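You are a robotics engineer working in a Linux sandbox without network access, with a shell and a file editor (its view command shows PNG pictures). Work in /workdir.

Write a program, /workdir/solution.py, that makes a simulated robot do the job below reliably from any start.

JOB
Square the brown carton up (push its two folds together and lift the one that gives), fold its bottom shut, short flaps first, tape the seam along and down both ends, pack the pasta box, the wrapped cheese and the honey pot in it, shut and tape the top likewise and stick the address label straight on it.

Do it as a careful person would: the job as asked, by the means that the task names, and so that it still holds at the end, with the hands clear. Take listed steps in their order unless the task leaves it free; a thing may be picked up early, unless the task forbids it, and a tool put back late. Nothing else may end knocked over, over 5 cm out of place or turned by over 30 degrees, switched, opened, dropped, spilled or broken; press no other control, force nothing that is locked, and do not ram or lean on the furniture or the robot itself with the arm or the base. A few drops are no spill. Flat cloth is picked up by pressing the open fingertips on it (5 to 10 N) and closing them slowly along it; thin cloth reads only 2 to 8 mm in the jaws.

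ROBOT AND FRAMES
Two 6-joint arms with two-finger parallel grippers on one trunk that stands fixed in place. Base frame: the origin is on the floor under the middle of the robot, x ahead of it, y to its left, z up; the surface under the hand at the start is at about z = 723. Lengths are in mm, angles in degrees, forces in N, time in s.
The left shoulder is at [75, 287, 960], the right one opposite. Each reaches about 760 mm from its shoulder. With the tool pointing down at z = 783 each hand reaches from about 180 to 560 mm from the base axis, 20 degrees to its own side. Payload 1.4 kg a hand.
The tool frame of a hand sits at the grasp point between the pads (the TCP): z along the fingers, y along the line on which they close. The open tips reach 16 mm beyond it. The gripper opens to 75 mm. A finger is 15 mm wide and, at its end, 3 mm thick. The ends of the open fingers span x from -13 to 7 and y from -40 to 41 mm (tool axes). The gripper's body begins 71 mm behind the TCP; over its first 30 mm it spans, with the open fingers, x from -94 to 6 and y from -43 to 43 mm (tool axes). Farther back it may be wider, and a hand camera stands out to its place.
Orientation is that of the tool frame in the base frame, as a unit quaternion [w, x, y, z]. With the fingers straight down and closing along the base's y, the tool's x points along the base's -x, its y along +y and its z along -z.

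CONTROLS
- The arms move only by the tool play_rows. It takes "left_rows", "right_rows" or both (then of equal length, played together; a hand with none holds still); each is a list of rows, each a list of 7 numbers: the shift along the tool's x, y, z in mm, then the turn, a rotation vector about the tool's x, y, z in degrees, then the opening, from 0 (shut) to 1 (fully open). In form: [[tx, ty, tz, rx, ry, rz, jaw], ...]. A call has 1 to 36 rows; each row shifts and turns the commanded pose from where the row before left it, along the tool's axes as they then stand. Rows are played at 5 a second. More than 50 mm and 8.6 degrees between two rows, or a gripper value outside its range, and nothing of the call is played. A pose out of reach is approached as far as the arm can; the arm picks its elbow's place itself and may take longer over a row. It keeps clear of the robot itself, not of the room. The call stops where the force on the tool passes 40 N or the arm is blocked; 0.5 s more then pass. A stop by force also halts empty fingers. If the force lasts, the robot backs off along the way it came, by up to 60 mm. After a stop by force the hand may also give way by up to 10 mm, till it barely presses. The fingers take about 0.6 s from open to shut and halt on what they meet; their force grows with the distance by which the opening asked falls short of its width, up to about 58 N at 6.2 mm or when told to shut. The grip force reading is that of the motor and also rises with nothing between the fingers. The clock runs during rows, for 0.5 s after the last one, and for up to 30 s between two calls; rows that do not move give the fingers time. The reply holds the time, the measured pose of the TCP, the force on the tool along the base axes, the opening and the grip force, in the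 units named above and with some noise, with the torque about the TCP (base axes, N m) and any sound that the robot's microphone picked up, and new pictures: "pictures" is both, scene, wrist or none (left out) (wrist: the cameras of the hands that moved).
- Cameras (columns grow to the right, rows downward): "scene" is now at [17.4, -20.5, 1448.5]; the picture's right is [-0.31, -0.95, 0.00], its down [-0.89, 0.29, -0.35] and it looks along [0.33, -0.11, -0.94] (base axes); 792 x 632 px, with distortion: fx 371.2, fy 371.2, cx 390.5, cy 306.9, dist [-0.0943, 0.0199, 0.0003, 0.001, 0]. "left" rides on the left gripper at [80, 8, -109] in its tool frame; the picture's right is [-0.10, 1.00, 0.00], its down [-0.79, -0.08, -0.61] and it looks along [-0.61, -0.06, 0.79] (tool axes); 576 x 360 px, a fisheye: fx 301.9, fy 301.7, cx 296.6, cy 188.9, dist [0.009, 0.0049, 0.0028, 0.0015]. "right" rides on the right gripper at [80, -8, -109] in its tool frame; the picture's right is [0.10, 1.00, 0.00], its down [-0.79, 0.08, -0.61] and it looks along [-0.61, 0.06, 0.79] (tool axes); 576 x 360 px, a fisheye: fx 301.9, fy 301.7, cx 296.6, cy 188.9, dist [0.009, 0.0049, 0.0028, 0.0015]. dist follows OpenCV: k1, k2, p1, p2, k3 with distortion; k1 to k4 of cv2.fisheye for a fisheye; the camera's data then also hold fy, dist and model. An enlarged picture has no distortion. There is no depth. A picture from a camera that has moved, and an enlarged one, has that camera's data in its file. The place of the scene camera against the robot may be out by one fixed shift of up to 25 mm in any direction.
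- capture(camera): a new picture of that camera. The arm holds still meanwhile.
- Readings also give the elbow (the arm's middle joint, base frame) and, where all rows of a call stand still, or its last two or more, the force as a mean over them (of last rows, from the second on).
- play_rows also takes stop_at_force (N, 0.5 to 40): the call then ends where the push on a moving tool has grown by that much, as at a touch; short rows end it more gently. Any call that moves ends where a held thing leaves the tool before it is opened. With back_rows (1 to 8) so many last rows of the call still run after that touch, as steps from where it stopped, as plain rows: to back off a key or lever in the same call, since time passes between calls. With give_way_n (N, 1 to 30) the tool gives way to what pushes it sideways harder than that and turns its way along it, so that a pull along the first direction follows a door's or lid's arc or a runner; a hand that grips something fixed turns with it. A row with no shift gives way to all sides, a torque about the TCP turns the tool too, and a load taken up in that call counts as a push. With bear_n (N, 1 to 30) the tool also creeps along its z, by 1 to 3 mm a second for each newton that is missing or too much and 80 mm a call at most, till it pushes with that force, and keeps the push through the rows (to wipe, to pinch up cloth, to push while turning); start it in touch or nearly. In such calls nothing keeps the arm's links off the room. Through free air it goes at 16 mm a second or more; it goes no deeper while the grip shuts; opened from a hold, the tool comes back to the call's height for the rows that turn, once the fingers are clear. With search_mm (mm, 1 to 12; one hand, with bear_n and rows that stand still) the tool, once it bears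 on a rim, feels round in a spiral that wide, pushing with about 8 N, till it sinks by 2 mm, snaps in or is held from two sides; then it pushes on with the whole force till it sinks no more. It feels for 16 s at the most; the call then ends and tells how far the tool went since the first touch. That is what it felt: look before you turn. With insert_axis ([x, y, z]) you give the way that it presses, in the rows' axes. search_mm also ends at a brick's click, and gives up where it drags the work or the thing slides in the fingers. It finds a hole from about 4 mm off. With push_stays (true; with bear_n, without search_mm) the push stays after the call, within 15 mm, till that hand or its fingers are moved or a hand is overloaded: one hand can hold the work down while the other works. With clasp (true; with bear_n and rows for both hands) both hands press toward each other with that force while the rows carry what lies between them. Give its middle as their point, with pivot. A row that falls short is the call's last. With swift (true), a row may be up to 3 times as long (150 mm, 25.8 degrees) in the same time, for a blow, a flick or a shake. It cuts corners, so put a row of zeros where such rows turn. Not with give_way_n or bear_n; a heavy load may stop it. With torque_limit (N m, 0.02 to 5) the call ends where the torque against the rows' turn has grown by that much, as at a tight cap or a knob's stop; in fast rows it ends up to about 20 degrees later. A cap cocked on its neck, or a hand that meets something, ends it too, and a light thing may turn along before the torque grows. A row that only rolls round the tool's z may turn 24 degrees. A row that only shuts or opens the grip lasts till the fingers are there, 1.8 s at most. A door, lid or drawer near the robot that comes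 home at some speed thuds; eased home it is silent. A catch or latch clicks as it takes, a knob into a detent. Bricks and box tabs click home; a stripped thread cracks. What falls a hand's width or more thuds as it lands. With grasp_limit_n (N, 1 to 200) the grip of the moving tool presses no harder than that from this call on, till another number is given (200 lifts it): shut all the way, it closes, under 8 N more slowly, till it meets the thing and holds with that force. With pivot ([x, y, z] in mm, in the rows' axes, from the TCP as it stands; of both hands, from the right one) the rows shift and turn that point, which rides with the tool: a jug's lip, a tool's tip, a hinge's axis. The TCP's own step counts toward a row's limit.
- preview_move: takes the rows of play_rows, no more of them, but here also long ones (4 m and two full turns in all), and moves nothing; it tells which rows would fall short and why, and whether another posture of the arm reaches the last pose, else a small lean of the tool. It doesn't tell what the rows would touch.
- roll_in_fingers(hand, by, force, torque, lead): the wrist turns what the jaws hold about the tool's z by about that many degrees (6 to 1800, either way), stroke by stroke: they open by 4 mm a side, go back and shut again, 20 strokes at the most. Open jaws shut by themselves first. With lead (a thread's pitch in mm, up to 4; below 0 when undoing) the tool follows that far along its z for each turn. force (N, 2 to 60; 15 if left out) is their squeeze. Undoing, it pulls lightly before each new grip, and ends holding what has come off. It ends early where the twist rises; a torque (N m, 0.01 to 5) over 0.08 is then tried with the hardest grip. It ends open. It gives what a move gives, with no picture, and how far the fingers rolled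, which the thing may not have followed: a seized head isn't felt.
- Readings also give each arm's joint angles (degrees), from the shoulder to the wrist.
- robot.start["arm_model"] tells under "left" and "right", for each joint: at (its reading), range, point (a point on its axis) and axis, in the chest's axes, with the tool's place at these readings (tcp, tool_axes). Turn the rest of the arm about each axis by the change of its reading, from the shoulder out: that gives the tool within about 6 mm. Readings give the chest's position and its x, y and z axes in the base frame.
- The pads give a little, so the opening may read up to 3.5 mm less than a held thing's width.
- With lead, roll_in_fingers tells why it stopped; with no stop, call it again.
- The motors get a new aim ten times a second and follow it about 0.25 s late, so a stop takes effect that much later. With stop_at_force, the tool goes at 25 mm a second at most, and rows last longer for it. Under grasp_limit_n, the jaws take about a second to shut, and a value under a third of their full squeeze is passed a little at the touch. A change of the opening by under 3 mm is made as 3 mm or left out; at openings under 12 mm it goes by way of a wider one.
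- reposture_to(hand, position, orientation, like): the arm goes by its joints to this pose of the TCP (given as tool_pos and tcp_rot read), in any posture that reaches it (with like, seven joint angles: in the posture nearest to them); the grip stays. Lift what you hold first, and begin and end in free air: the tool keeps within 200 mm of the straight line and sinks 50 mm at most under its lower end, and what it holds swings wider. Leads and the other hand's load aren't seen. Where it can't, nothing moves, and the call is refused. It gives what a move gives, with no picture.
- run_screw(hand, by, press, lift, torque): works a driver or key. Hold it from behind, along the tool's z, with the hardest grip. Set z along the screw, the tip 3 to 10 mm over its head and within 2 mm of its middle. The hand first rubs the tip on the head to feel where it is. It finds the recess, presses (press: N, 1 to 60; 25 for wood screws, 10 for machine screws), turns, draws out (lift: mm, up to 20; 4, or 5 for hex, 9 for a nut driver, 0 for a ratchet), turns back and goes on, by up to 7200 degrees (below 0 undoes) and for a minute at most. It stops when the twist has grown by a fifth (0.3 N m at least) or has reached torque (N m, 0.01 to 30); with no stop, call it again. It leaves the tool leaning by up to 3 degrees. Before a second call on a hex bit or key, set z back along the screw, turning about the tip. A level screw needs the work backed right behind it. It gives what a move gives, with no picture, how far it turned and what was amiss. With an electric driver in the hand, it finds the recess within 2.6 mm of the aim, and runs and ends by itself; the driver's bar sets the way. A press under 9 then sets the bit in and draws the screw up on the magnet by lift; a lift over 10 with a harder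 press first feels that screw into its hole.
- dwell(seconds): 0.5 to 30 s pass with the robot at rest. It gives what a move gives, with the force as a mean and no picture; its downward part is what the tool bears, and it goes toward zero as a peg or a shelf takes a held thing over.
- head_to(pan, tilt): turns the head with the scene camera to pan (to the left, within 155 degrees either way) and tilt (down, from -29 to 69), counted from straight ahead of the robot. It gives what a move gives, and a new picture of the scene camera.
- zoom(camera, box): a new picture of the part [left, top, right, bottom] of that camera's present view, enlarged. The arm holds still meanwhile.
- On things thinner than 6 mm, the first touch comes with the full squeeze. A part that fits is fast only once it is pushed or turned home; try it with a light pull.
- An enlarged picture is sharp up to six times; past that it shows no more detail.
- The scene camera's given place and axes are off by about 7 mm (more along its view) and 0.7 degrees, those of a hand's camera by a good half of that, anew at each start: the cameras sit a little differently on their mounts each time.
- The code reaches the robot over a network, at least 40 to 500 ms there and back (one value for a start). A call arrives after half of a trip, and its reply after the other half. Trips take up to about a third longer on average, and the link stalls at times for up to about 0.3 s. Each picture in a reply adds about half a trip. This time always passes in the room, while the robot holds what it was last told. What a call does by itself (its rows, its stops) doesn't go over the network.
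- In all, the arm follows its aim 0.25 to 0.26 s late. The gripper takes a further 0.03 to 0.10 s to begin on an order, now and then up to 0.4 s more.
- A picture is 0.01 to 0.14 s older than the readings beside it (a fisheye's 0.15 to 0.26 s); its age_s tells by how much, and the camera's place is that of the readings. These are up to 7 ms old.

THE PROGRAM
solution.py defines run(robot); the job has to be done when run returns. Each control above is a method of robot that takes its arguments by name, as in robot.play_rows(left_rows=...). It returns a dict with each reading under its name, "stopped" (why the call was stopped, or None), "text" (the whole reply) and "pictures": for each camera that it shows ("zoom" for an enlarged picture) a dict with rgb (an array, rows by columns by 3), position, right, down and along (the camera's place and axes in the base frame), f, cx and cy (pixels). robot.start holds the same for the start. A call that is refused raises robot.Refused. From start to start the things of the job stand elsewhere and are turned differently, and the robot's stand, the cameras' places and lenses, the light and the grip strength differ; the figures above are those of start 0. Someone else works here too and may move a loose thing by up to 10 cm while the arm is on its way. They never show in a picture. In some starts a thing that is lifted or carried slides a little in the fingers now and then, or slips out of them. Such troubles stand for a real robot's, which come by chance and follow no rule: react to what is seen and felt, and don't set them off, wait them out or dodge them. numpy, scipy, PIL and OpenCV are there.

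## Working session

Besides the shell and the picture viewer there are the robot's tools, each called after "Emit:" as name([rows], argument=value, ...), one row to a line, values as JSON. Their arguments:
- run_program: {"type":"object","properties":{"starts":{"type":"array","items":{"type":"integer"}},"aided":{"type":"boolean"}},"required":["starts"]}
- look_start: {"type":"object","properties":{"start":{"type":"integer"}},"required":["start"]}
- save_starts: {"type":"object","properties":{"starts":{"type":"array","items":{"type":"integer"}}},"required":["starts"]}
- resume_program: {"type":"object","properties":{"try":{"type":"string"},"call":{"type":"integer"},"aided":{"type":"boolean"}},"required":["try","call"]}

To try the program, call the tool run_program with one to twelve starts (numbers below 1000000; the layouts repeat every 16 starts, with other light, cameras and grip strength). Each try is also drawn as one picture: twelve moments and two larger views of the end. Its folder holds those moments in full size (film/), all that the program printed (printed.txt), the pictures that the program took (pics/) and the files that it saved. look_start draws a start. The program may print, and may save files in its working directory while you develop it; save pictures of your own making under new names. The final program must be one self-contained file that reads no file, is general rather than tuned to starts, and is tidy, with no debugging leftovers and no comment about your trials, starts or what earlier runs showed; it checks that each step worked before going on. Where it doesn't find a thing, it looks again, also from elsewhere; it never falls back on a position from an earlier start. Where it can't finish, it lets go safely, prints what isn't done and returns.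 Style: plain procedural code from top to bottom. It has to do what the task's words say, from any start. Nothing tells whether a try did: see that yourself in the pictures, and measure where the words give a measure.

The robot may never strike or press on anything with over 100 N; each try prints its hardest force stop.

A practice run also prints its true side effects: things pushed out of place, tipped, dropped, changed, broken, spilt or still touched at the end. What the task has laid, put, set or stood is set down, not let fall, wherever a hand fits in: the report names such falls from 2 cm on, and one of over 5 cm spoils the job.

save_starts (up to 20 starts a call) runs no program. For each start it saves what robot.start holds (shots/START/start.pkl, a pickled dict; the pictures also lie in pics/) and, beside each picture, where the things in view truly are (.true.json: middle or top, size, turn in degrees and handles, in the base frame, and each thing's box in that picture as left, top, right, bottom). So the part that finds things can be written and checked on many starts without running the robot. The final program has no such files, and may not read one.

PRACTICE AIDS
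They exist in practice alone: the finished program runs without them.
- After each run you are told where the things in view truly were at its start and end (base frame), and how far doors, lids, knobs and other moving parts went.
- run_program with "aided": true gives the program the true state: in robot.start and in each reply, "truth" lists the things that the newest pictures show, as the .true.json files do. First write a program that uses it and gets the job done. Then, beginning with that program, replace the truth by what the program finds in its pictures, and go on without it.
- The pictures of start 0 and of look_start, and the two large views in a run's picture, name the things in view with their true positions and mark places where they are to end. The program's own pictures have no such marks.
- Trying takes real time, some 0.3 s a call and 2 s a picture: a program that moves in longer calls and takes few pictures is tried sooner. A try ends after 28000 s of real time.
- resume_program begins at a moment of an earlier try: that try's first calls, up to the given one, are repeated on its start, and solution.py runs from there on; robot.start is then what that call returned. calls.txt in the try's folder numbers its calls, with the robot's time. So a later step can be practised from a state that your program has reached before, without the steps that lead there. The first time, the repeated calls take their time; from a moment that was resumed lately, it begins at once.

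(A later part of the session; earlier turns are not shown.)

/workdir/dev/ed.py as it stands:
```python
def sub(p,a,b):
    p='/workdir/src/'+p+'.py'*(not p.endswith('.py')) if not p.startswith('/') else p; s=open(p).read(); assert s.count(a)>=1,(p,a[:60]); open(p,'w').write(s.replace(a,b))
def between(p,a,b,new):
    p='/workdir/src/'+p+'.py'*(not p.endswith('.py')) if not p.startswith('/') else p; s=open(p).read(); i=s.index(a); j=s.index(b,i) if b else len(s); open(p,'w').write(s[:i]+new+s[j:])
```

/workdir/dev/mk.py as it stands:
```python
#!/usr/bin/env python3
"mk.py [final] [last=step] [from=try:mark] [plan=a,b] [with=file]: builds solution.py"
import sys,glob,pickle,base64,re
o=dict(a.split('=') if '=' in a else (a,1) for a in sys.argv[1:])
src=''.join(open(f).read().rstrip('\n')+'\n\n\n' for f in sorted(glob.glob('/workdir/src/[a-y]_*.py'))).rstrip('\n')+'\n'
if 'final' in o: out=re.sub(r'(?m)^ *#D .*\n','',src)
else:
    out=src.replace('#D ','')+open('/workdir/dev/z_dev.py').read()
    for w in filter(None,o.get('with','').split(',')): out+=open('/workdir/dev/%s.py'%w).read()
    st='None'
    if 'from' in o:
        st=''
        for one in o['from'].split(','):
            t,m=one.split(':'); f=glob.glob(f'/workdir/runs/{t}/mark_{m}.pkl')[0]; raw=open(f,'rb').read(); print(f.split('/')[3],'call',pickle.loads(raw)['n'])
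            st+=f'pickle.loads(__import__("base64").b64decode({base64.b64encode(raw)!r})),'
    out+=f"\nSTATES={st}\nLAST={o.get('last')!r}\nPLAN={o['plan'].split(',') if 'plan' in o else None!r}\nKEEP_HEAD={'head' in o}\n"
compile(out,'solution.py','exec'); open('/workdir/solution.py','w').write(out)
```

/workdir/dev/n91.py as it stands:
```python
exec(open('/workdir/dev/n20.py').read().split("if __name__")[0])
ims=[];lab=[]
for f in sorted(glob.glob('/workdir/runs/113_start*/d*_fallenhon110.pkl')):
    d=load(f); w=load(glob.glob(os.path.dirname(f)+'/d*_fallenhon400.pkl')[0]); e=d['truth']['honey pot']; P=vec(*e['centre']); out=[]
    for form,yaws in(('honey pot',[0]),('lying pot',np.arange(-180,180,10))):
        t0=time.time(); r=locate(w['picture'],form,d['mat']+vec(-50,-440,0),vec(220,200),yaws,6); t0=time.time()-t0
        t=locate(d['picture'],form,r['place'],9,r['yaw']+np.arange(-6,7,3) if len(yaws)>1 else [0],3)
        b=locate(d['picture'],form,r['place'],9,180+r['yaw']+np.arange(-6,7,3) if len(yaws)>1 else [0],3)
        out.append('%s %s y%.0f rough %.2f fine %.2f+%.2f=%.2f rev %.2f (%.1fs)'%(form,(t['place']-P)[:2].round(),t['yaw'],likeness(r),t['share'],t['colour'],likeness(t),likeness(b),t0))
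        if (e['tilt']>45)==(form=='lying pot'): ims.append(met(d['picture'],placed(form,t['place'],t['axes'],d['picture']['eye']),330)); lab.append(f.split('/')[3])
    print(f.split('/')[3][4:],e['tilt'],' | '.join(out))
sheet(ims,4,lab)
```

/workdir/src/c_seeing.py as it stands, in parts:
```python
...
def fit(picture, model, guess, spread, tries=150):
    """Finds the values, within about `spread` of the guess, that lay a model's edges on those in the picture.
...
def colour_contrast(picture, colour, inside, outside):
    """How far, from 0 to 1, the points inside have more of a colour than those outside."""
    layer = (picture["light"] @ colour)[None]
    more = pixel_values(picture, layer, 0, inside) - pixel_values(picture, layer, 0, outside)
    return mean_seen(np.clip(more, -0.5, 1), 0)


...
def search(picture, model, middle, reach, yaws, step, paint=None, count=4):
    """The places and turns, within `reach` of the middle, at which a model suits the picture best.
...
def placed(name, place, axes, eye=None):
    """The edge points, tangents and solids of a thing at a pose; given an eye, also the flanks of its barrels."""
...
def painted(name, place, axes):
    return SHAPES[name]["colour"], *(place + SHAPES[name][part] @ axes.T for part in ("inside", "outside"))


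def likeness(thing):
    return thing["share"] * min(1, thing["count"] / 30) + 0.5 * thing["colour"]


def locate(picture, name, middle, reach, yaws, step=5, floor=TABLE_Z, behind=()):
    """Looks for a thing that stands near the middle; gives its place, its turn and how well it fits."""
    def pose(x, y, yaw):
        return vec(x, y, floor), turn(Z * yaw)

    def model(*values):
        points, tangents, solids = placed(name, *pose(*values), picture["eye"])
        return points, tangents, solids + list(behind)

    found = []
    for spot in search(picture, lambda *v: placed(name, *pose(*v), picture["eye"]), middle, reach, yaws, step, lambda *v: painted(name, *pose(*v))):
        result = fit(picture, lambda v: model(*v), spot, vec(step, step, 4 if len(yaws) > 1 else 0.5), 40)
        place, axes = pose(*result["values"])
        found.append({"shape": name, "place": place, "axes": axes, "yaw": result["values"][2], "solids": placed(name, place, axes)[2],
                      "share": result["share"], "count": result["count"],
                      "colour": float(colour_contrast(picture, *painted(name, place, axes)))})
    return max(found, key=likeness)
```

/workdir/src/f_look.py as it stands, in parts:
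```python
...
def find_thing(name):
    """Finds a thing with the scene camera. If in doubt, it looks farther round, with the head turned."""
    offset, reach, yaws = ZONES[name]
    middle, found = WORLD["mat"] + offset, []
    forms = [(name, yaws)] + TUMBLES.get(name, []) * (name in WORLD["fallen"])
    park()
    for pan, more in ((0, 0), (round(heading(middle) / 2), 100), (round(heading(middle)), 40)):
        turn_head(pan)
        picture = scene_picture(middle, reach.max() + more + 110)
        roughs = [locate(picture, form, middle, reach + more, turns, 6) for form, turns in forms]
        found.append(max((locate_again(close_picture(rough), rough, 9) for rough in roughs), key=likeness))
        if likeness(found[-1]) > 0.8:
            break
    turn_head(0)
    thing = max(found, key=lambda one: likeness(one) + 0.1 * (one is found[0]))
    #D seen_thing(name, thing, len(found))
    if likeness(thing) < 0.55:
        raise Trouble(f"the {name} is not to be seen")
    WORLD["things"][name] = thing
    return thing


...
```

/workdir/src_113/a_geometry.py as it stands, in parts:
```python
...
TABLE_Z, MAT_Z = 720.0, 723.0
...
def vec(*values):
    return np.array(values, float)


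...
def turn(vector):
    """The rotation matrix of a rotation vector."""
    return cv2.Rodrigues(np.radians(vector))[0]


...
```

Emit:
run_program(starts=[0,3,5,8,10,15], aided=true)

```text
start 0: the program ran to its end; ended at 374 s after 243 calls; force stops 0; side effects: none; picture: runs/114_start0/film.png
truly, at the start (base frame, mm): pasta box middle [340.0, 210.0, 750.0], turned -87.0 degrees; brown carton inside top [310.0, -35.0, 806.0], turned -90.0 degrees; wrapped cheese middle [230.0, 200.0, 740.0], turned -147.0 degrees; honey pot middle [317.0, -559.0, 751.0], turned -86.0 degrees; address label middle [480.0, 200.0, 795.0], turned -90.0 degrees; brown carton back wall middle [355.0, -195.0, 734.0], turned to 178.0 degrees (shut 90.0, open 0.0); brown carton back bottom flap middle [264.0, -195.0, 734.0], turned to 0.0 degrees (shut 90.0, open 0.0); brown carton front bottom flap middle [264.0, -35.0, 725.0], turned to 0.0 degrees (shut 90.0, open 0.0); brown carton left wall middle [355.0, 5.0, 731.0], turned to 2.0 degrees (shut 90.0, open 0.0); brown carton left bottom flap middle [268.0, 5.0, 731.0], turned to 0.0 degrees (shut 90.0, open 0.0); brown carton back top flap middle [446.0, -195.0, 734.0], turned to 0.0 degrees (shut 90.0, open 0.0); brown carton front top flap middle [446.0, -35.0, 725.0], turned to 0.0 degrees (shut 90.0, open 0.0); brown carton left top flap middle [442.0, 5.0, 731.0], turned to 0.0 degrees (shut 90.0, open 0.0); label feeder middle [506.0, 200.0, 757.0], turned -90.0 degrees; red tape gun middle [358.0, -420.0, 749.0], turned 0.0 degrees
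truly, at the end (base frame, mm): brown carton middle [355.0, -35.0, 725.0], turned -90.0 degrees; pasta box middle [340.0, 210.0, 750.0], turned -87.0 degrees; brown carton inside top [310.0, -35.0, 806.0], turned -90.0 degrees; wrapped cheese middle [230.0, 200.0, 740.0], turned -147.0 degrees; honey pot middle [290.0, -562.0, 751.0], turned -93.0 degrees; address label middle [480.0, 200.0, 795.0], turned -90.0 degrees; red tape gun middle [358.0, -420.0, 749.0], turned -1.0 degrees; carton leaflet middle [649.0, -425.0, 853.0], turned -90.0 degrees; brown carton right wall middle [355.0, -235.0, 728.0], turned to 2.0 degrees (shut 90.0, open 0.0); brown carton right bottom flap middle [267.0, -235.0, 728.0], turned to -0.0 degrees (shut 90.0, open 0.0); brown carton right top flap middle [442.0, -235.0, 728.0], turned to -0.0 degrees (shut 90.0, open 0.0); brown carton back wall middle [355.0, -195.0, 734.0], turned to 178.0 degrees (shut 90.0, open 0.0); brown carton back bottom flap middle [264.0, -195.0, 734.0], turned to 0.0 degrees (shut 90.0, open 0.0); brown carton back top flap middle [446.0, -195.0, 734.0], turned to 0.0 degrees (shut 90.0, open 0.0); label feeder middle [506.0, 200.0, 757.0], turned -90.0 degrees
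truly, parts that move: brown carton back wall turns from 90 (shut) to 0 (open) degrees: 178 at the start, 178 to 178 on the way, 178 at the end; brown carton back bottom flap turns from 90 (shut) to 0 (open) degrees: 0 at the start, 0 to 0 on the way, 0 at the end; brown carton front bottom flap turns from 90 (shut) to 0 (open) degrees: 0 at the start, 0 to 0 on the way, 0 at the end; brown carton left wall turns from 90 (shut) to 0 (open) degrees: 2 at the start, 2 to 2 on the way, 2 at the end; brown carton left bottom flap turns from 90 (shut) to 0 (open) degrees: 0 at the start, 0 to 0 on the way, 0 at the end; brown carton back top flap turns from 90 (shut) to 0 (open) degrees: 0 at the start, 0 to 0 on the way, 0 at the end; brown carton front top flap turns from 90 (shut) to 0 (open) degrees: 0 at the start, 0 to 0 on the way, 0 at the end; brown carton left top flap turns from 90 (shut) to 0 (open) degrees: 0 at the start, 0 to 0 on the way, 0 at the end

start 3: the program ran to its end; ended at 359 s after 202 calls; force stops 0; side effects: none; picture: runs/114_start3/film.png
truly, at the start (base frame, mm): pasta box middle [571.0, 416.0, 750.0], turned 106.0 degrees; brown carton inside top [462.0, 145.0, 806.0], turned -100.0 degrees; wrapped cheese middle [368.0, 443.0, 740.0], turned 52.0 degrees; honey pot middle [415.0, -389.0, 751.0], turned -172.0 degrees; address label middle [760.0, 306.0, 795.0], turned -84.0 degrees; brown carton back bottom flap middle [388.0, -4.0, 734.0], turned to 0.0 degrees (shut 90.0, open 0.0); brown carton left bottom flap middle [428.0, 192.0, 731.0], turned to 0.0 degrees (shut 90.0, open 0.0); brown carton back wall middle [478.0, -20.0, 734.0], turned to 178.0 degrees (shut 90.0, open 0.0); brown carton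 front bottom flap middle [417.0, 153.0, 725.0], turned to 0.0 degrees (shut 90.0, open 0.0); brown carton left wall middle [514.0, 176.0, 731.0], turned to 2.0 degrees (shut 90.0, open 0.0); brown carton back top flap middle [568.0, -37.0, 734.0], turned to 0.0 degrees (shut 90.0, open 0.0); red tape gun middle [524.0, -251.0, 749.0], turned -4.0 degrees; brown carton front top flap middle [596.0, 121.0, 725.0], turned to 0.0 degrees (shut 90.0, open 0.0); brown carton left top flap middle [600.0, 161.0, 731.0], turned to 0.0 degrees (shut 90.0, open 0.0)
truly, at the end (base frame, mm): pasta box middle [571.0, 416.0, 750.0], turned 106.0 degrees; brown carton inside top [462.0, 145.0, 806.0], turned -100.0 degrees; wrapped cheese middle [368.0, 443.0, 740.0], turned 52.0 degrees; honey pot middle [415.0, -399.0, 751.0], turned -88.0 degrees; address label middle [760.0, 306.0, 795.0], turned -84.0 degrees; red tape gun middle [524.0, -251.0, 749.0], turned -4.0 degrees
truly, parts that move: brown carton back bottom flap turns from 90 (shut) to 0 (open) degrees: 0 at the start, 0 to 0 on the way, 0 at the end; brown carton left bottom flap turns from 90 (shut) to 0 (open) degrees: 0 at the start, 0 to 0 on the way, 0 at the end; brown carton back wall turns from 90 (shut) to 0 (open) degrees: 178 at the start, 178 to 178 on the way, 178 at the end; brown carton front bottom flap turns from 90 (shut) to 0 (open) degrees: 0 at the start, 0 to 0 on the way, 0 at the end; brown carton left wall turns from 90 (shut) to 0 (open) degrees: 2 at the start, 2 to 2 on the way, 2 at the end; brown carton back top flap turns from 90 (shut) to 0 (open) degrees: 0 at the start, 0 to 0 on the way, 0 at the end; brown carton front top flap turns from 90 (shut) to 0 (open) degrees: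 0 at the start, 0 to 0 on the way, 0 at the end; brown carton left top flap turns from 90 (shut) to 0 (open) degrees: 0 at the start, 0 to 0 on the way, 0 at the end

start 5: the program ran to its end; ended at 381 s after 226 calls; force stops 0; side effects: none; picture: runs/114_start5/film.png
truly, at the start (base frame, mm): brown carton middle [347.0, 25.0, 725.0], turned -69.0 degrees; pasta box middle [386.0, 386.0, 750.0], turned -60.0 degrees; brown carton inside top [306.0, 9.0, 806.0], turned -69.0 degrees; wrapped cheese middle [281.0, 316.0, 740.0], turned -72.0 degrees; honey pot middle [280.0, -481.0, 751.0], turned 53.0 degrees; address label middle [569.0, 312.0, 795.0], turned -81.0 degrees; brown carton front bottom flap middle [262.0, -8.0, 725.0], turned to 0.0 degrees (shut 90.0, open 0.0); brown carton left bottom flap middle [251.0, 30.0, 731.0], turned to 0.0 degrees (shut 90.0, open 0.0); brown carton back bottom flap middle [321.0, -157.0, 734.0], turned to 0.0 degrees (shut 90.0, open 0.0); brown carton left top flap middle [414.0, 94.0, 731.0], turned to 0.0 degrees (shut 90.0, open 0.0); brown carton left wall middle [333.0, 62.0, 731.0], turned to 2.0 degrees (shut 90.0, open 0.0); brown carton back wall middle [406.0, -124.0, 734.0], turned to 178.0 degrees (shut 90.0, open 0.0); brown carton front top flap middle [432.0, 58.0, 725.0], turned to 0.0 degrees (shut 90.0, open 0.0); brown carton back top flap middle [491.0, -90.0, 734.0], turned to 0.0 degrees (shut 90.0, open 0.0); label feeder middle [595.0, 316.0, 757.0], turned -81.0 degrees; red tape gun middle [411.0, -343.0, 749.0], turned -4.0 degrees
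truly, at the end (base frame, mm): brown carton middle [347.0, 25.0, 725.0], turned -69.0 degrees; pasta box middle [386.0, 386.0, 750.0], turned -60.0 degrees; brown carton inside top [306.0, 9.0, 806.0], turned -69.0 degrees; wrapped cheese middle [281.0, 316.0, 740.0], turned -72.0 degrees; honey pot middle [281.0, -482.0, 751.0], turned 74.0 degrees; address label middle [569.0, 312.0, 795.0], turned -81.0 degrees; red tape gun middle [412.0, -342.0, 749.0], turned -4.0 degrees; label feeder middle [595.0, 316.0, 757.0], turned -81.0 degrees; brown carton right bottom flap middle [339.0, -193.0, 728.0], turned to -0.0 degrees (shut 90.0, open 0.0)
truly, parts that move: brown carton front bottom flap turns from 90 (shut) to 0 (open) degrees: 0 at the start, 0 to 0 on the way, 0 at the end; brown carton left bottom flap turns from 90 (shut) to 0 (open) degrees: 0 at the start, 0 to 0 on the way, 0 at the end; brown carton back bottom flap turns from 90 (shut) to 0 (open) degrees: 0 at the start, 0 to 0 on the way, 0 at the end; brown carton left top flap turns from 90 (shut) to 0 (open) degrees: 0 at the start, 0 to 0 on the way, 0 at the end; brown carton left wall turns from 90 (shut) to 0 (open) degrees: 2 at the start, 2 to 2 on the way, 2 at the end; brown carton back wall turns from 90 (shut) to 0 (open) degrees: 178 at the start, 178 to 178 on the way, 178 at the end; brown carton front top flap turns from 90 (shut) to 0 (open) degrees: 0 at the start, 0 to 0 on the way, 0 at the end; brown carton back top flap turns from 90 (shut) to 0 (open) degrees: 0 at the start, 0 to 0 on the way, 0 at the end

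start 8: the program ran to its end; ended at 316 s after 197 calls; force stops 0; side effects: parcel honey broken; spilled 68 ml or g; parcel honey was dropped, not set down; something was spilt; honey pot was let fall 6072 cm into its place; picture: runs/114_start8/film.png
truly, at the start (base frame, mm): pasta box middle [392.0, 477.0, 750.0], turned -6.0 degrees; brown carton inside top [460.0, 115.0, 806.0], turned -90.0 degrees; wrapped cheese middle [414.0, 325.0, 740.0], turned -175.0 degrees; honey pot middle [376.0, -453.0, 751.0], turned 50.0 degrees; address label middle [630.0, 350.0, 795.0], turned -90.0 degrees; brown carton left bottom flap middle [418.0, 155.0, 731.0], turned to 0.0 degrees (shut 90.0, open 0.0); brown carton back bottom flap middle [414.0, -45.0, 734.0], turned to 0.0 degrees (shut 90.0, open 0.0); brown carton front bottom flap middle [414.0, 115.0, 725.0], turned to 0.0 degrees (shut 90.0, open 0.0); brown carton left wall middle [505.0, 155.0, 731.0], turned to 2.0 degrees (shut 90.0, open 0.0); brown carton back wall middle [505.0, -45.0, 734.0], turned to 178.0 degrees (shut 90.0, open 0.0); brown carton left top flap middle [592.0, 155.0, 731.0], turned to 0.0 degrees (shut 90.0, open 0.0); brown carton front top flap middle [596.0, 115.0, 725.0], turned to 0.0 degrees (shut 90.0, open 0.0); label feeder middle [656.0, 350.0, 757.0], turned -90.0 degrees; brown carton back top flap middle [596.0, -45.0, 734.0], turned to 0.0 degrees (shut 90.0, open 0.0); red tape gun middle [509.0, -270.0, 749.0], turned 0.0 degrees
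truly, at the end (base frame, mm): pasta box middle [392.0, 477.0, 750.0], turned -6.0 degrees; brown carton inside top [460.0, 115.0, 806.0], turned -90.0 degrees; wrapped cheese middle [414.0, 325.0, 740.0], turned -175.0 degrees; honey pot middle [-2511.0, -4777.0, -59981.0], turned -160.0 degrees; address label middle [630.0, 350.0, 795.0], turned -90.0 degrees; red tape gun middle [509.0, -270.0, 749.0], turned 0.0 degrees
truly, parts that move: brown carton left bottom flap turns from 90 (shut) to 0 (open) degrees: 0 at the start, 0 to 0 on the way, 0 at the end; brown carton back bottom flap turns from 90 (shut) to 0 (open) degrees: 0 at the start, 0 to 0 on the way, 0 at the end; brown carton front bottom flap turns from 90 (shut) to 0 (open) degrees: 0 at the start, 0 to 0 on the way, 0 at the end; brown carton left wall turns from 90 (shut) to 0 (open) degrees: 2 at the start, 2 to 2 on the way, 2 at the end; brown carton back wall turns from 90 (shut) to 0 (open) degrees: 178 at the start, 178 to 178 on the way, 178 at the end; brown carton left top flap turns from 90 (shut) to 0 (open) degrees: 0 at the start, 0 to 0 on the way, 0 at the end; brown carton front top flap turns from 90 (shut) to 0 (open) degrees: 0 at the start, 0 to 0 on the way, 0 at the end; brown carton back top flap turns from 90 (shut) to 0 (open) degrees: 0 at the start, 0 to 0 on the way, 0 at the end

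start 10: the program ran to its end; ended at 304 s after 203 calls; force stops 0; side effects: none; picture: runs/114_start10/film.png
truly, at the start (base frame, mm): pasta box middle [517.0, 396.0, 750.0], turned 133.0 degrees; brown carton inside top [407.0, 114.0, 806.0], turned -91.0 degrees; wrapped cheese middle [321.0, 364.0, 740.0], turned 144.0 degrees; honey pot middle [398.0, -456.0, 751.0], turned 46.0 degrees; address label middle [665.0, 279.0, 795.0], turned -112.0 degrees; brown carton back bottom flap middle [356.0, -45.0, 734.0], turned to 0.0 degrees (shut 90.0, open 0.0); brown carton front bottom flap middle [360.0, 115.0, 725.0], turned to 0.0 degrees (shut 90.0, open 0.0); brown carton back wall middle [448.0, -47.0, 734.0], turned to 178.0 degrees (shut 90.0, open 0.0); brown carton left bottom flap middle [365.0, 155.0, 731.0], turned to 0.0 degrees (shut 90.0, open 0.0); brown carton left wall middle [452.0, 153.0, 731.0], turned to 2.0 degrees (shut 90.0, open 0.0); brown carton back top flap middle [539.0, -50.0, 734.0], turned to 0.0 degrees (shut 90.0, open 0.0); brown carton front top flap middle [543.0, 110.0, 725.0], turned to 0.0 degrees (shut 90.0, open 0.0); brown carton left top flap middle [540.0, 150.0, 731.0], turned to 0.0 degrees (shut 90.0, open 0.0); red tape gun middle [443.0, -330.0, 749.0], turned 4.0 degrees
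truly, at the end (base frame, mm): pasta box middle [517.0, 396.0, 750.0], turned 133.0 degrees; brown carton inside top [407.0, 114.0, 806.0], turned -91.0 degrees; wrapped cheese middle [321.0, 364.0, 740.0], turned 144.0 degrees; honey pot middle [394.0, -468.0, 751.0], turned 70.0 degrees; address label middle [665.0, 279.0, 795.0], turned -112.0 degrees; red tape gun middle [443.0, -330.0, 749.0], turned 4.0 degrees; brown carton right wall middle [447.0, -88.0, 728.0], turned to 2.0 degrees (shut 90.0, open 0.0); brown carton right bottom flap middle [359.0, -85.0, 728.0], turned to -0.0 degrees (shut 90.0, open 0.0); brown carton right top flap middle [534.0, -90.0, 728.0], turned to -0.0 degrees (shut 90.0, open 0.0); carton leaflet middle [788.0, -275.0, 853.0], turned -95.0 degrees; brown carton back wall middle [448.0, -47.0, 734.0], turned to 178.0 degrees (shut 90.0, open 0.0); brown carton back bottom flap middle [356.0, -45.0, 734.0], turned to 0.0 degrees (shut 90.0, open 0.0); brown carton back top flap middle [539.0, -50.0, 734.0], turned to 0.0 degrees (shut 90.0, open 0.0)
truly, parts that move: brown carton back bottom flap turns from 90 (shut) to 0 (open) degrees: 0 at the start, 0 to 0 on the way, 0 at the end; brown carton front bottom flap turns from 90 (shut) to 0 (open) degrees: 0 at the start, 0 to 0 on the way, 0 at the end; brown carton back wall turns from 90 (shut) to 0 (open) degrees: 178 at the start, 178 to 178 on the way, 178 at the end; brown carton left bottom flap turns from 90 (shut) to 0 (open) degrees: 0 at the start, 0 to 0 on the way, 0 at the end; brown carton left wall turns from 90 (shut) to 0 (open) degrees: 2 at the start, 2 to 2 on the way, 2 at the end; brown carton back top flap turns from 90 (shut) to 0 (open) degrees: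 0 at the start, 0 to 0 on the way, 0 at the end; brown carton front top flap turns from 90 (shut) to 0 (open) degrees: 0 at the start, 0 to 0 on the way, 0 at the end; brown carton left top flap turns from 90 (shut) to 0 (open) degrees: 0 at the start, 0 to 0 on the way, 0 at the end

start 15: the program ran to its end; ended at 418 s after 196 calls; force stops 0; side effects: none; picture: runs/114_start15/film.png
truly, at the start (base frame, mm): pasta box middle [294.0, 333.0, 750.0], turned 56.0 degrees; brown carton inside top [389.0, 115.0, 806.0], turned -98.0 degrees; wrapped cheese middle [317.0, 467.0, 740.0], turned -90.0 degrees; honey pot middle [435.0, -445.0, 751.0], turned 113.0 degrees; address label middle [511.0, 359.0, 795.0], turned -82.0 degrees; brown carton back bottom flap middle [322.0, -37.0, 734.0], turned to 0.0 degrees (shut 90.0, open 0.0); brown carton left bottom flap middle [352.0, 160.0, 731.0], turned to 0.0 degrees (shut 90.0, open 0.0); brown carton back wall middle [412.0, -49.0, 734.0], turned to 178.0 degrees (shut 90.0, open 0.0); brown carton front bottom flap middle [343.0, 121.0, 725.0], turned to 0.0 degrees (shut 90.0, open 0.0); brown carton left wall middle [439.0, 149.0, 731.0], turned to 2.0 degrees (shut 90.0, open 0.0); label feeder middle [537.0, 363.0, 757.0], turned -82.0 degrees; brown carton back top flap middle [503.0, -62.0, 734.0], turned to 0.0 degrees (shut 90.0, open 0.0); brown carton left top flap middle [526.0, 137.0, 731.0], turned to 0.0 degrees (shut 90.0, open 0.0); brown carton front top flap middle [524.0, 97.0, 725.0], turned to 0.0 degrees (shut 90.0, open 0.0); red tape gun middle [429.0, -296.0, 749.0], turned -1.0 degrees
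truly, at the end (base frame, mm): pasta box middle [294.0, 333.0, 750.0], turned 56.0 degrees; brown carton inside top [389.0, 115.0, 806.0], turned -98.0 degrees; wrapped cheese middle [317.0, 467.0, 740.0], turned -90.0 degrees; honey pot middle [441.0, -443.0, 751.0], turned 155.0 degrees; address label middle [511.0, 359.0, 795.0], turned -82.0 degrees; red tape gun middle [429.0, -296.0, 749.0], turned -1.0 degrees; label feeder middle [537.0, 363.0, 757.0], turned -82.0 degrees
truly, parts that move: brown carton back bottom flap turns from 90 (shut) to 0 (open) degrees: 0 at the start, 0 to 0 on the way, 0 at the end; brown carton left bottom flap turns from 90 (shut) to 0 (open) degrees: 0 at the start, 0 to 0 on the way, 0 at the end; brown carton back wall turns from 90 (shut) to 0 (open) degrees: 178 at the start, 178 to 178 on the way, 178 at the end; brown carton front bottom flap turns from 90 (shut) to 0 (open) degrees: 0 at the start, 0 to 0 on the way, 0 at the end; brown carton left wall turns from 90 (shut) to 0 (open) degrees: 2 at the start, 2 to 2 on the way, 2 at the end; brown carton back top flap turns from 90 (shut) to 0 (open) degrees: 0 at the start, 0 to 0 on the way, 0 at the end; brown carton left top flap turns from 90 (shut) to 0 (open) degrees: 0 at the start, 0 to 0 on the way, 0 at the end; brown carton front top flap turns from 90 (shut) to 0 (open) degrees: 0 at the start, 0 to 0 on the way, 0 at the end
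```

```bash
cd /workdir && for s in 0 3 5 8 10 15; do echo "== $s"; sed -n '/MARK survey/,$p' runs/114_start$s/log.txt | grep -v "held\|shift\|  down\|  grasp" | sed 's/| \[.*//; s/  saw honey p/ saw/' | cut -c1-130 | awk '{printf "%s;", $0} /TRY|DROPPED|^TR /{print ""}' | cut -c1-420; done
```

```text
== 0
MARK survey 67 t 125 00:56; saw 1 [ 317. -562.] 0 err [ 0. -3.] 0 0.74 0.55 67; saw 0 [ 319. -564.] 0 err [ 2. -5.] 0 0.54 0.06 71; saw 0 [ 330. -560.] 0 err [13. -1.] 0 0.40 -0.02 71;TRY 0 0 False [317.0, -559.0, 751.0] 0;
 saw 1 [ 317. -562.] 0 err [ 0. -3.] 0 0.73 0.55 67; saw 0 [ 320. -563.] 0 err [ 3. -4.] 0 0.57 0.05 71; saw 0 [ 330. -559.] 0 err [13. -0.] 0 0.39 -0.04 71;  grip #91 51.6 [-0.  0.  1.] 16.4 ;TRY 0 1 True [318.0, -564.0, 829.0] 0;
DROPPED [338.0, -606.0, 746.0] 90 -176.0;
 saw 1 [ 339. -608.] -86 err [ 1. -2.] -0 0.63 0.47 90;  upright -85.7 -10 4.5 29.7; saw 0 [ 338. -609.] -86 err [ 0. -3.] -0 0.61 0.43 78; saw 0 [ 341. -608.] -86 err [ 3. -2.] -0 0.47 0.20 78;  grip #116 51.3 [ 1. -2. -1.] 17.5 ;TRY 1 0 False [302.0, -554.0, 751.0] 0;
 saw 1 [ 302. -557.] 0 err [ 0. -3.] 0 0.72 0.54 67; saw 0 [ 304. -558.] 0 err [ 2. -4.] 0 0.59 0.08 71; saw 0 [ 316. -554.] 0 err [14. -0.] 0 0.44 0.01 71;TRY 1 1 False [302.0, -554.0, 751.0] 0;
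 saw 1 [ 302. -557.] 0 err [ 0. -3.] 0 0.71 0.53 67; saw 0 [ 304. -558.] 0 err [ 2. -4.] 0 0.58 0.08 72; saw 0 [ 316. -554.] 0 err [14.  0.] 0 0.43 0.00 71;  grip #155 51.3 [ 0.  1. -1.] 16.0 ;TRY 1 2 True [303.0, -559.0, 830.0] 0;
DROPPED [301.0, -487.0, 746.0] 90 -27.0;
 saw 3 [ 302. -490.] 63 err [ 1. -3.] 0 0.64 0.23 77;  upright 62.7 25 1.5 26.4; saw 0 [ 302. -490.] 63 err [ 1. -3.] 0 0.52 -0.05 65; saw 0 [ 301. -492.] 63 err [ 0. -5.] 0 0.50 0.42 63;  grip #191 51.6 [-1. -1. -1.] 16.7 ;TRY 2 0 False [291.0, -562.0, 751.0] 0;
 saw 1 [ 292. -565.] 0 err [ 1. -3.] -0 0.75 0.55 67; saw 0 [ 295. -566.] 0 err [ 4. -4.] -0 0.59 0.05 72; saw 0 [ 294. -565.] 0 err [ 3. -3.] -0 0.44 -0.12 71;TRY 2 1 False [291.0, -562.0, 751.0] 0;
 saw 1 [ 292. -565.] 0 err [ 1. -3.] -0 0.73 0.53 67; saw 0 [ 295. -566.] 0 err [ 4. -4.] -0 0.60 0.05 71; saw 0 [ 294. -564.] 0 err [ 3. -2.] -0 0.45 -0.11 71;  grip #229 51.6 [-0. -1. -0.] 16.7 ;TRY 2 2 True [291.0, -564.0, 829.0] 1;
MARK probe 243 t 374 01:00;END;
== 3
MARK survey 67 t 137 00:56; saw 1 [ 411. -395.] 0 err [-4. -6.] -0 0.73 0.34 66; saw 0 [ 411. -392.] 0 err [-4. -3.] -0 0.71 0.62 71; saw 0 [ 408. -392.] 0 err [-7. -3.] -0 0.64 0.56 71;  grip #80 51.2 [ 0. -0. -1.] 16.7 ;TRY 0 0 True [416.0, -389.0, 830.0] 0;
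DROPPED [428.0, -343.0, 746.0] 90 32.0;
 saw 1 [ 424. -349.] 121 err [-4. -6.] 0 0.75 0.63 72;  upright 121.0 46 7.4 39.6; saw 0 [ 422. -348.] 121 err [-6. -5.] 0 0.70 0.48 64; saw 0 [ 421. -349.] 121 err [-7. -6.] 0 0.55 0.57 52;  grip #106 51.5 [ 0.  0. -0.] 12.3 ;TRY 1 0 False [419.0, -391.0, 751.0] 0;
 saw 1 [ 414. -396.] 0 err [-5. -5.] -0 0.74 0.34 66; saw 0 [ 415. -393.] 0 err [-4. -2.] -0 0.70 0.35 71; saw 0 [ 412. -396.] 0 err [-7. -5.] -0 0.62 0.23 71;  grip #131 51.5 [ 0. -1. -0.] 17.6 ;TRY 1 1 True [421.0, -391.0, 833.0] 1;
DROPPED [466.0, -360.0, 746.0] 90 -85.0;
 saw 2 [ 463. -366.] 3 err [-3. -6.] 0 0.51 0.51 88;  upright 3.4 -10 6.2 23.4; saw 0 [ 460. -367.] 4 err [-6. -7.] 0 0.54 0.26 80; saw 0 [ 461. -367.] 4 err [-5. -7.] 0 0.52 0.19 78;  grip #162 51.8 [1. 0. 1.] 17.2 ;TRY 2 0 False [415.0, -397.0, 751.0] 0;
 saw 1 [ 411. -403.] 0 err [-4. -6.] 0 0.78 0.32 66; saw 0 [ 409. -401.] 0 err [-6. -4.] 0 0.72 0.34 71; saw 0 [ 408. -402.] 0 err [-7. -5.] 0 0.65 0.21 71;  grip #189 51.5 [ 2. -2.  0.] 17.7 ;TRY 2 1 True [414.0, -398.0, 830.0] 0;
MARK probe 202 t 359 01:00;END;
== 5
MARK survey 67 t 129 00:56; saw 1 [ 277. -488.] 0 err [-3. -7.] -0 0.72 0.65 67; saw 0 [ 278. -485.] 0 err [-2. -4.] -0 0.63 0.18 71; saw 0 [ 277. -485.] 0 err [-3. -4.] -0 0.46 0.06 71;  grip #80 51.7 [ 1. -1. -0.] 11.1 ;TRY 0 0 True [279.0, -483.0, 831.0] 0;
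DROPPED [296.0, -411.0, 746.0] 90 -164.0;
 saw 1 [ 293. -418.] 106 err [-3. -7.] 0 0.65 0.66 73;  upright 105.9 46 3.0 16.2; saw 0 [ 292. -425.] 106 err [ -4. -14.] -0 0.45 0.18 64; saw 0 [ 293. -428.] 106 err [ -3. -17.] 0 0.40 -0.02 52;TRY 1 0 False [296.0, -411.0, 746.0] 90;
 saw 1 [ 293. -418.] 106 err [-3. -7.] 0 0.65 0.67 73;  upright 105.9 46 3.0 16.2; saw 0 [ 291. -421.] 106 err [ -5. -10.] 0 0.51 0.09 64; saw 0 [ 296. -431.] 106 err [  0. -20.] 0 0.38 -0.03 53;  grip #119 51.5 [-1.  0.  0.] 16.1 ;TRY 1 1 False [282.0, -482.0, 751.0] 0;
 saw 1 [ 278. -489.] 0 err [-4. -7.] -0 0.67 0.65 67; saw 0 [ 279. -487.] 0 err [-3. -5.] -0 0.62 0.25 71; saw 0 [ 273. -486.] 0 err [-9. -4.] -0 0.45 0.11 70;  grip #145 51.2 [ 1. -0. -0.] 15.3 ;TRY 1 2 True [281.0, -484.0, 832.0] 0;
DROPPED [274.0, -510.0, 746.0] 90 -31.0;
 saw 1 [ 270. -516.] -121 err [-4. -6.] -0 0.69 0.77 84;  upright -120.6 -35 21.7 16.6; saw 0 [ 268. -514.] -121 err [-6. -4.] -0 0.58 0.86 75; saw 0 [ 269. -513.] -121 err [-5. -3.] -0 0.50 0.81 66;  grip #171 51.7 [ 1.  0. -2.] 11.5 ;TRY 2 0 False [282.0, -481.0, 751.0] 0;
 saw 1 [ 279. -488.] 0 err [-3. -7.] -0 0.66 0.66 67; saw 0 [ 280. -486.] 0 err [-2. -5.] -0 0.62 0.22 71; saw 0 [ 278. -486.] 0 err [-4. -5.] -0 0.45 -0.00 71;TRY 2 1 False [282.0, -481.0, 751.0] 0;
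 saw 1 [ 279. -488.] 0 err [-3. -7.] -0 0.67 0.66 67; saw 0 [ 279. -486.] 0 err [-3. -5.] -0 0.61 0.25 71; saw 0 [ 278. -486.] 0 err [-4. -5.] -0 0.43 0.03 71;  grip #212 51.7 [-0.  0. -1.] 16.1 ;TRY 2 2 True [282.0, -482.0, 833.0] 0;
MARK probe 226 t 381 01:00;END;
== 8
MARK survey 67 t 131 00:56; saw 1 [ 384. -458.] 0 err [ 8. -5.] -0 0.76 0.70 67; saw 0 [ 392. -456.] 0 err [16. -3.] -0 0.51 0.45 72; saw 0 [ 393. -455.] 0 err [17. -2.] -0 0.50 0.21 71;  grip #79 51.7 [ 2. -1.  1.] 15.2 ;TRY 0 0 True [375.0, -454.0, 829.0] 0;
DROPPED [400.0, -470.0, 746.0] 90 -15.0;
 saw 1 [ 408. -476.] -104 err [ 8. -6.] -0 0.68 0.71 84;  upright -104.3 -35 7.5 22.9; saw 0 [ 407. -475.] -104 err [ 7. -5.] -0 0.53 0.79 75; saw 0 [ 408. -475.] -104 err [ 8. -5.] -0 0.48 0.71 66;  grip #105 51.7 [ 1. -2. -1.] 12.5 ;TRY 1 0 False [376.0, -450.0, 751.0] 0;
 saw 1 [ 384. -456.] 0 err [ 8. -6.] 0 0.72 0.70 67; saw 0 [ 395. -454.] 0 err [19. -4.] 0 0.42 0.06 74;TRY 1 1 False [376.0, -450.0, 751.0] 0;
 saw 1 [ 384. -456.] 0 err [ 8. -6.] 0 0.70 0.71 67; saw 0 [ 389. -455.] 0 err [13. -5.] 0 0.47 0.02 72; saw 0 [ 394. -452.] 0 err [18. -2.] 0 0.43 -0.13 73;  grip #138 51.7 [-0. -1.  1.] 14.6 ;TRY 1 2 True [376.0, -452.0, 830.0] 0;
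  TEXT 146 heard: crash;DROPPED [-2511.0, -4777.0, -59981.0] 53 -160.0;
 saw 3 [ 208. -318.] 0 err [2719. 4459.] -0 0.22 0.89 66;  nudge None -inf; saw 0 [ 216. -302.] 0 err [2727. 4475.] -0 0.10 0.06 66;TRY 2 0 False [-2511.0, -4777.0, -59981.0] 53;
 saw 3 [ 211. -317.] 0 err [2722. 4460.] -0 0.22 0.93 66;  nudge None -inf; saw 0 [ 206. -335.] 0 err [2717. 4442.] -0 0.13 0.22 72;  TEXT 189 right hand out of reach, approached as far as the arm can: row 3 (row 3: the arm would meet the robot's body; short by ;  TEXT 190 right hand out of reach, approached as far as the arm can: row 1 (row 1: the arm would meet the robot's body; short by ;TR honey pot a pose was ou
MARK probe 197 t 316 01:00;END;
== 10
MARK survey 67 t 130 00:56; saw 1 [ 398. -456.] 0 err [-0. -0.] -0 0.68 0.88 67; saw 0 [ 404. -454.] 0 err [6. 2.] -0 0.60 0.53 71; saw 0 [ 400. -455.] 0 err [2. 1.] -0 0.45 0.35 71;  grip #79 51.3 [1. 1. 1.] 14.1 ;TRY 0 0 True [398.0, -457.0, 828.0] 0;
DROPPED [423.0, -393.0, 748.0] 87 176.0;
 saw 2 [ 424. -402.] -92 err [ 1. -9.] -0 0.32 0.88 84;  upright -91.7 -35 14.2 25.1; saw 0 [ 421. -387.] -92 err [-2.  6.] -0 0.50 0.78 75;TRY 1 0 False [423.0, -393.0, 748.0] 87;
 saw 3 [ 443. -408.] 89 err [ 20. -15.] -0 0.52 0.77 77;  upright 88.6 25 6.1 25.5; saw 0 [ 424. -397.] 89 err [ 1. -4.] -0 0.36 0.38 64;TRY 1 1 False [423.0, -393.0, 748.0] 87;
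 saw 2 [ 425. -395.] 90 err [ 2. -2.] -0 0.41 0.70 77;  upright 90.0 25 0.2 25.5; saw 0 [ 424. -398.] 90 err [ 1. -5.] -0 0.43 0.34 65; saw 0 [ 423. -402.] 90 err [ 0. -9.] -0 0.39 0.13 63;TRY 1 2 False [423.0, -393.0, 748.0] 87;
 saw 3 [ 443. -408.] 88 err [ 20. -15.] -0 0.52 0.76 77;  upright 88.5 25 6.1 25.5; saw 0 [ 424. -396.] 89 err [ 1. -3.] -0 0.35 0.39 64;TRY 1 3 False [423.0, -393.0, 748.0] 87;
 saw 3 [ 443. -408.] 88 err [ 20. -15.] -0 0.51 0.77 77;  upright 88.5 25 6.1 25.5; saw 0 [ 424. -397.] 89 err [ 1. -4.] -0 0.36 0.39 65; saw 0 [ 422. -400.] 89 err [-1. -7.] -0 0.35 0.14 59;  grip #192 51.3 [ 1. -1. -1.] 13.5 ;TRY 1 4 False [394.0, -468.0, 751.0] 0;
MARK probe 203 t 304 01:00;END;
== 15
MARK survey 67 t 156 00:56; saw 1 [ 438. -447.] 0 err [ 3. -2.] 0 0.70 0.68 67; saw 0 [ 440. -445.] 0 err [5. 0.] 0 0.67 0.39 71; saw 0 [ 438. -445.] 0 err [3. 0.] 0 0.59 0.16 71;  grip #79 51.4 [ 1. -1.  1.] 15.3 ;TRY 0 0 True [435.0, -446.0, 829.0] 0;
DROPPED [403.0, -466.0, 746.0] 90 -50.0;
 saw 1 [ 405. -467.] -140 err [ 2. -1.] 0 0.71 0.98 82;  upright -140.1 46 30.6 17.9; saw 0 [ 406. -466.] -140 err [3. 0.] 0 0.66 0.55 63; saw 0 [ 406. -464.] -140 err [3. 2.] 0 0.53 0.52 55;  grip #105 51.5 [-0.  1. -0.] 10.7 ;TRY 1 0 False [440.0, -445.0, 751.0] 0;
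 saw 1 [ 442. -446.] 0 err [ 2. -1.] 0 0.71 0.71 67; saw 0 [ 444. -445.] 0 err [4. 0.] 0 0.57 0.36 71; saw 0 [ 442. -445.] 0 err [ 2. -0.] 0 0.55 0.19 71;  grip #132 51.5 [ 1. -1. -0.] 16.0 ;TRY 1 1 True [441.0, -446.0, 831.0] 0;
DROPPED [428.0, -473.0, 746.0] 90 -9.0;
 saw 1 [ 431. -474.] -98 err [ 3. -1.] -0 0.62 0.89 88;  upright -97.9 -25 12.0 17.4; saw 0 [ 428. -472.] -98 err [-0.  1.] -0 0.57 0.38 68; saw 0 [ 429. -470.] -98 err [1. 3.] -0 0.61 0.52 67;  grip #158 51.5 [ 1. -0. -1.] 15.5 ;TRY 2 0 False [442.0, -442.0, 751.0] 0;
 saw 1 [ 445. -444.] 0 err [ 3. -2.] 0 0.72 0.73 67; saw 0 [ 446. -442.] 0 err [4. 0.] 0 0.60 0.36 71; saw 0 [ 445. -442.] 0 err [ 3. -0.] 0 0.46 0.24 71;  grip #184 51.4 [0. 0. 0.] 15.5 ;TRY 2 1 True [443.0, -443.0, 829.0] 0;
MARK probe 196 t 418 01:00;END;
```

```bash
cd /workdir && grep -h "saw honey p 0" runs/109_start*/log.txt | awk '{printf "%s/%s ", $(NF-2), $(NF-1)}'; echo; ls runs/114_start0/*.jpg | head -8 | tr '\n' ' '; python3 - <<'E'
import cv2,glob,numpy as np
fs=sorted(glob.glob('/workdir/runs/114_start0/s*honeypot.jpg'))[:2]+sorted(glob.glob('/workdir/runs/114_start8/s*honeypot.jpg'))[4:7]+sorted(glob.glob('/workdir/runs/114_start10/s*honeypot.jpg'))[3:4]
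ims=[cv2.resize(cv2.imread(f)[60:360,100:500],None,fx=1.1,fy=1.1) for f in fs]
cv2.imwrite('/workdir/pics/m.png',np.vstack([np.hstack(ims[:3]),np.hstack(ims[3:])]))
E
```

```text
0.57/-0.03 0.45/-0.23 0.54/-0.02 0.42/-0.21 0.71/0.18 0.59/-0.03 0.71/0.16 0.48/0.01 0.66/0.62 0.61/0.51 0.51/0.39 0.41/0.25 0.66/0.02 0.60/-0.28 0.68/0.05 0.46/-0.27 0.62/0.30 0.52/0.08 0.64/0.33 0.59/0.27 0.59/0.16 0.43/0.12 0.66/0.19 0.55/0.04 0.58/0.01 0.35/-0.05 0.58/0.01 0.29/0.06 0.64/0.48 0.59/0.38 
runs/114_start0/s071_honeypot.jpg runs/114_start0/s075_honeypot.jpg runs/114_start0/s083_honeypot.jpg runs/114_start0/s087_honeypot.jpg runs/114_start0/s094_lifted.jpg runs/114_start0/s108_honeypot.jpg runs/114_start0/s112_honeypot.jpg runs/114_start0/s133_honeypot.jpg 
```

View /workdir/pics/m.png

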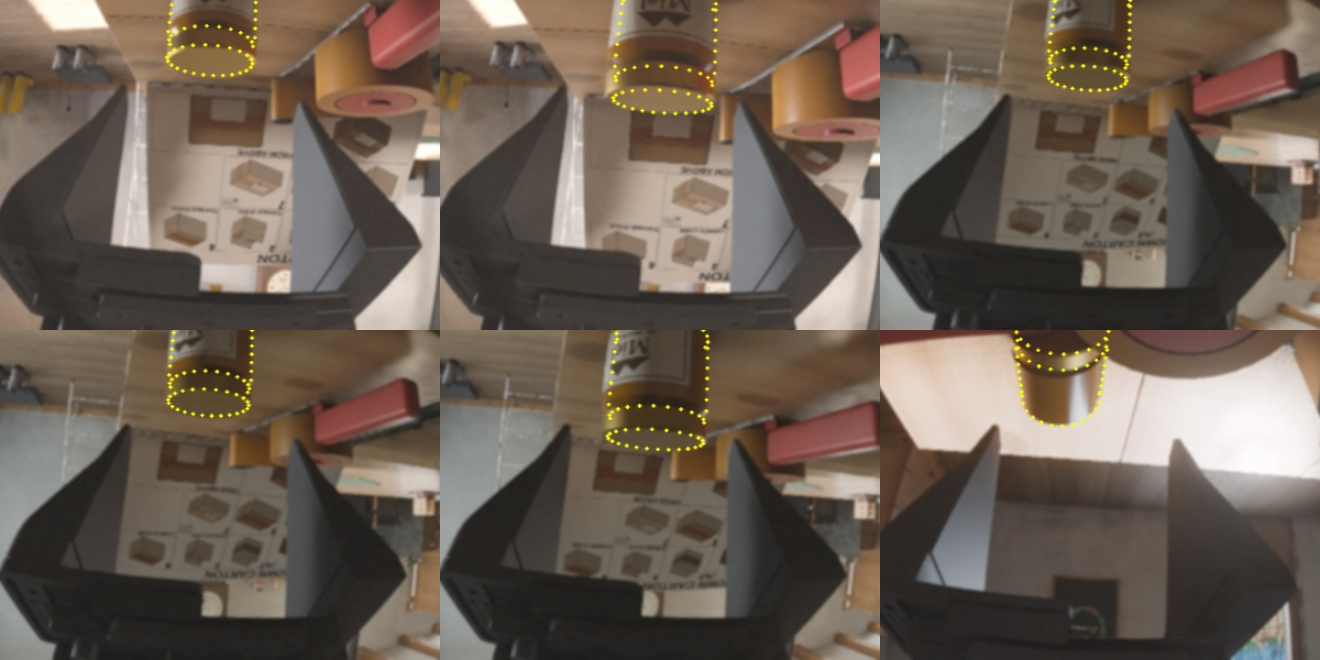

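```bash
cd /workdir && python3 - <<'E'
exec(open('dev/ed.py').read())
between('c_seeing','def locate(',None,'''def locate(picture, name, middle, reach, yaws, step=5, floor=TABLE_Z, behind=()):
    """Looks for a thing that stands near the middle; gives its place, its turn and how well it fits.

    A hand's camera is close enough for its error in height to show, so the height gets some slack there.
    """
    def pose(x, y, yaw, rise=0):
        return vec(x, y, floor + rise), turn(Z * yaw)

    def edges(*values):
        return placed(name, *pose(*values), picture["eye"])

    def model(values):
        points, tangents, solids = edges(*values)
        return points, tangents, solids + list(behind)

    found, spread = [], vec(step, step, 4 if len(yaws) > 1 else 0.5, 2 if "hand" in picture else 0.01)
    for spot in search(picture, edges, middle, reach, yaws, step, lambda *values: painted(name, *pose(*values))):
        result = fit(picture, model, vec(*spot, 0), spread, 40)
        place, axes = pose(*result["values"][:3])
        found.append({"shape": name, "place": place, "axes": axes, "yaw": result["values"][2], "solids": placed(name, place, axes)[2],
                      "share": result["share"], "count": result["count"],
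                      "colour": float(colour_contrast(picture, *painted(name, *pose(*result["values"]))))})
    return max(found, key=likeness)
''')
sub('f_look','if likeness(thing) < 0.55:','if likeness(thing) < 0.55 or thing["share"] < 0.28:')
E
grep -h "  saw " runs/10[479]_start*/log.txt | awk '$0 ~ /saw [a-z ]+ [123] / {print $2, $(NF-2)}' | sort -k1,1 -k2,2n | awk '{if(!($1 in m)){m[$1]=$2; c[$1]=0} if(c[$1]++<4) s[$1]=s[$1]" "$2} END{for(k in s) print k, s[k]}'; python3 dev/n91.py | cut -c1-150 | head -4; grep -n "locate(" src/*.py | cut -c1-170; python3 dev/mk.py; cat dev/sum.py
```

```text
tape  0.24 0.25 0.26 0.28
wrapped  0.47 0.48 0.49 0.50
pasta  0.60 0.63 0.64 0.64
label  0.50 0.51 0.52 0.54
honey  0.27 0.31 0.34 0.39
start0 0 honey pot [ 0. -3.] y0 rough 1.09 fine 0.71+0.77=1.09 rev 1.09 (0.2s) | lying pot [ 2. -8.] y109 rough 0.86 fine 0.43+0.51=0.68 rev 0.69 (1.4
start1 0 honey pot [ 8. -1.] y-0 rough 0.79 fine 0.77+0.25=0.90 rev 0.90 (0.1s) | lying pot [10.  7.] y25 rough 0.61 fine 0.27+0.56=0.55 rev 0.58 (1.4
start10 90 honey pot [-20.  20.] y0 rough 0.79 fine 0.27+0.78=0.66 rev 0.66 (0.1s) | lying pot [0. 0.] y-145 rough 0.94 fine 0.44+0.87=0.88 rev 1.03 (
start12 0 honey pot [ 0. -3.] y0 rough 1.15 fine 0.75+0.71=1.10 rev 1.10 (0.1s) | lying pot [ 6. -9.] y136 rough 0.93 fine 0.57+0.41=0.78 rev 0.79 (1.
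src/c_seeing.py:298:def locate(picture, name, middle, reach, yaws, step=5, floor=TABLE_Z, behind=()):
src/d_calibrate.py:34:        flat = locate(picture, "flat carton", vec(430, 0), half / 2.4, np.arange(-45, 46, 3), 7, MAT_Z)
src/d_calibrate.py:35:        mat = locate(picture, "mat", vec(430, 0), half / 2.4, np.arange(-6, 7, 2), 7, MAT_Z, flat["solids"])
src/f_look.py:21:    return locate(picture, thing["shape"], thing["place"], reach, turns, 3, behind=carton_solids())
src/f_look.py:39:        roughs = [locate(picture, form, middle, reach + more, turns, 6) for form, turns in forms]
src/f_look.py:59:    now = locate(picture, thing["shape"], thing["place"], 15, [thing["yaw"]], 3, behind=carton_solids())
src/f_look.py:76:        flat = locate(scene_picture(near["place"], 270 + reach), "flat carton", near["place"], reach,
src/l_pack.py:198:    thing = locate(scene_picture(slot + 50 * Z, 140), name, slot, 36, yaws, 4, slot[2], boards(carton).values())
src/n_label.py:93:    label = locate(scene_picture(spot, 170), "stuck label", spot, 44, yaw_of(carton) + np.arange(-20, 21, 4), 4, spot[2])
#!/usr/bin/env python3
"sum.py run: one compact report a start"
import sys,glob,re
for d in sorted(glob.glob(f'/workdir/runs/{sys.argv[1]}*'),key=lambda d:int(d.split('start')[1])):
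    try: L=open(d+'/log.txt').read().split('\n')
    except OSError: continue
    o=[]
    for l in L:
        s=l.strip()
        if l.startswith('MARK'): w=s.split(); o.append('%s:%s'%(''.join(p[:2] for p in w[1].split('_')),w[2]))
        elif l.startswith('FROM'): o.append('('+s[5:]+')')
        elif l.startswith(('FAILED','CRASH','END','RETRY','Not done')) or 'Error' in l: o.append('\n    '+s[:150])
        elif s.startswith(('TEXT','REFUSED')) and not re.fullmatch(r'TEXT \d+ heard: (snap|rip|click)(, (snap|rip|click))*',s): o.append('['+re.sub(r'\s+',' ',s[5:])[:70]+']')
        elif s.startswith('tape '): v=list(map(int,s.split()[1:])); o.append('<%s|%s>'%(''.join('#' if x>5 else '.' for x in v[:12]),''.join('#' if x>5 else '.' for x in v[12:])))
        elif s.startswith('stuck'): o.append('{'+s[6:]+'}')
    print(d.split('/')[-1],*o)
```

```bash
cd /workdir && grep -H "  saw " runs/10[479]_start*/log.txt | awk '$0 ~ /saw [a-z ]+ [123] / && $(NF-2)<0.46' | cut -c6-120
```

```text
104_start32/log.txt:  saw tape gu 3 [ 453. -334.] 0 err [165. 161.] 34 0.24 0.25 118
104_start38/log.txt:  saw tape gu 3 [ 312. -186.] 5 err [ 4. -1.] -24 0.28 0.43 118
104_start38/log.txt:  saw tape gu 3 [ 308. -175.] -1 err [-0. 10.] -30 0.26 0.42 118
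104_start38/log.txt:  saw tape gu 3 [ 309. -184.] 3 err [1. 1.] -26 0.25 0.37 118
104_start38/log.txt:  saw tape gu 3 [ 308. -162.] -5 err [-0. 23.] -34 0.29 0.47 118
104_start49/log.txt:  saw honey p 3 [ 267. -485.] 0 err [-10.  34.] 0 0.31 0.78 51
104_start49/log.txt:  saw honey p 3 [ 267. -485.] 0 err [-10.  34.] 0 0.34 0.79 51
107_start61/log.txt:  saw honey p 3 [ 348. -397.] 0 err [-27.  34.] -0 0.27 0.86 51
109_start67/log.txt:  saw honey p 1 [ 465. -434.] 0 err [-10.  -7.] 0 0.39 0.87 52
```

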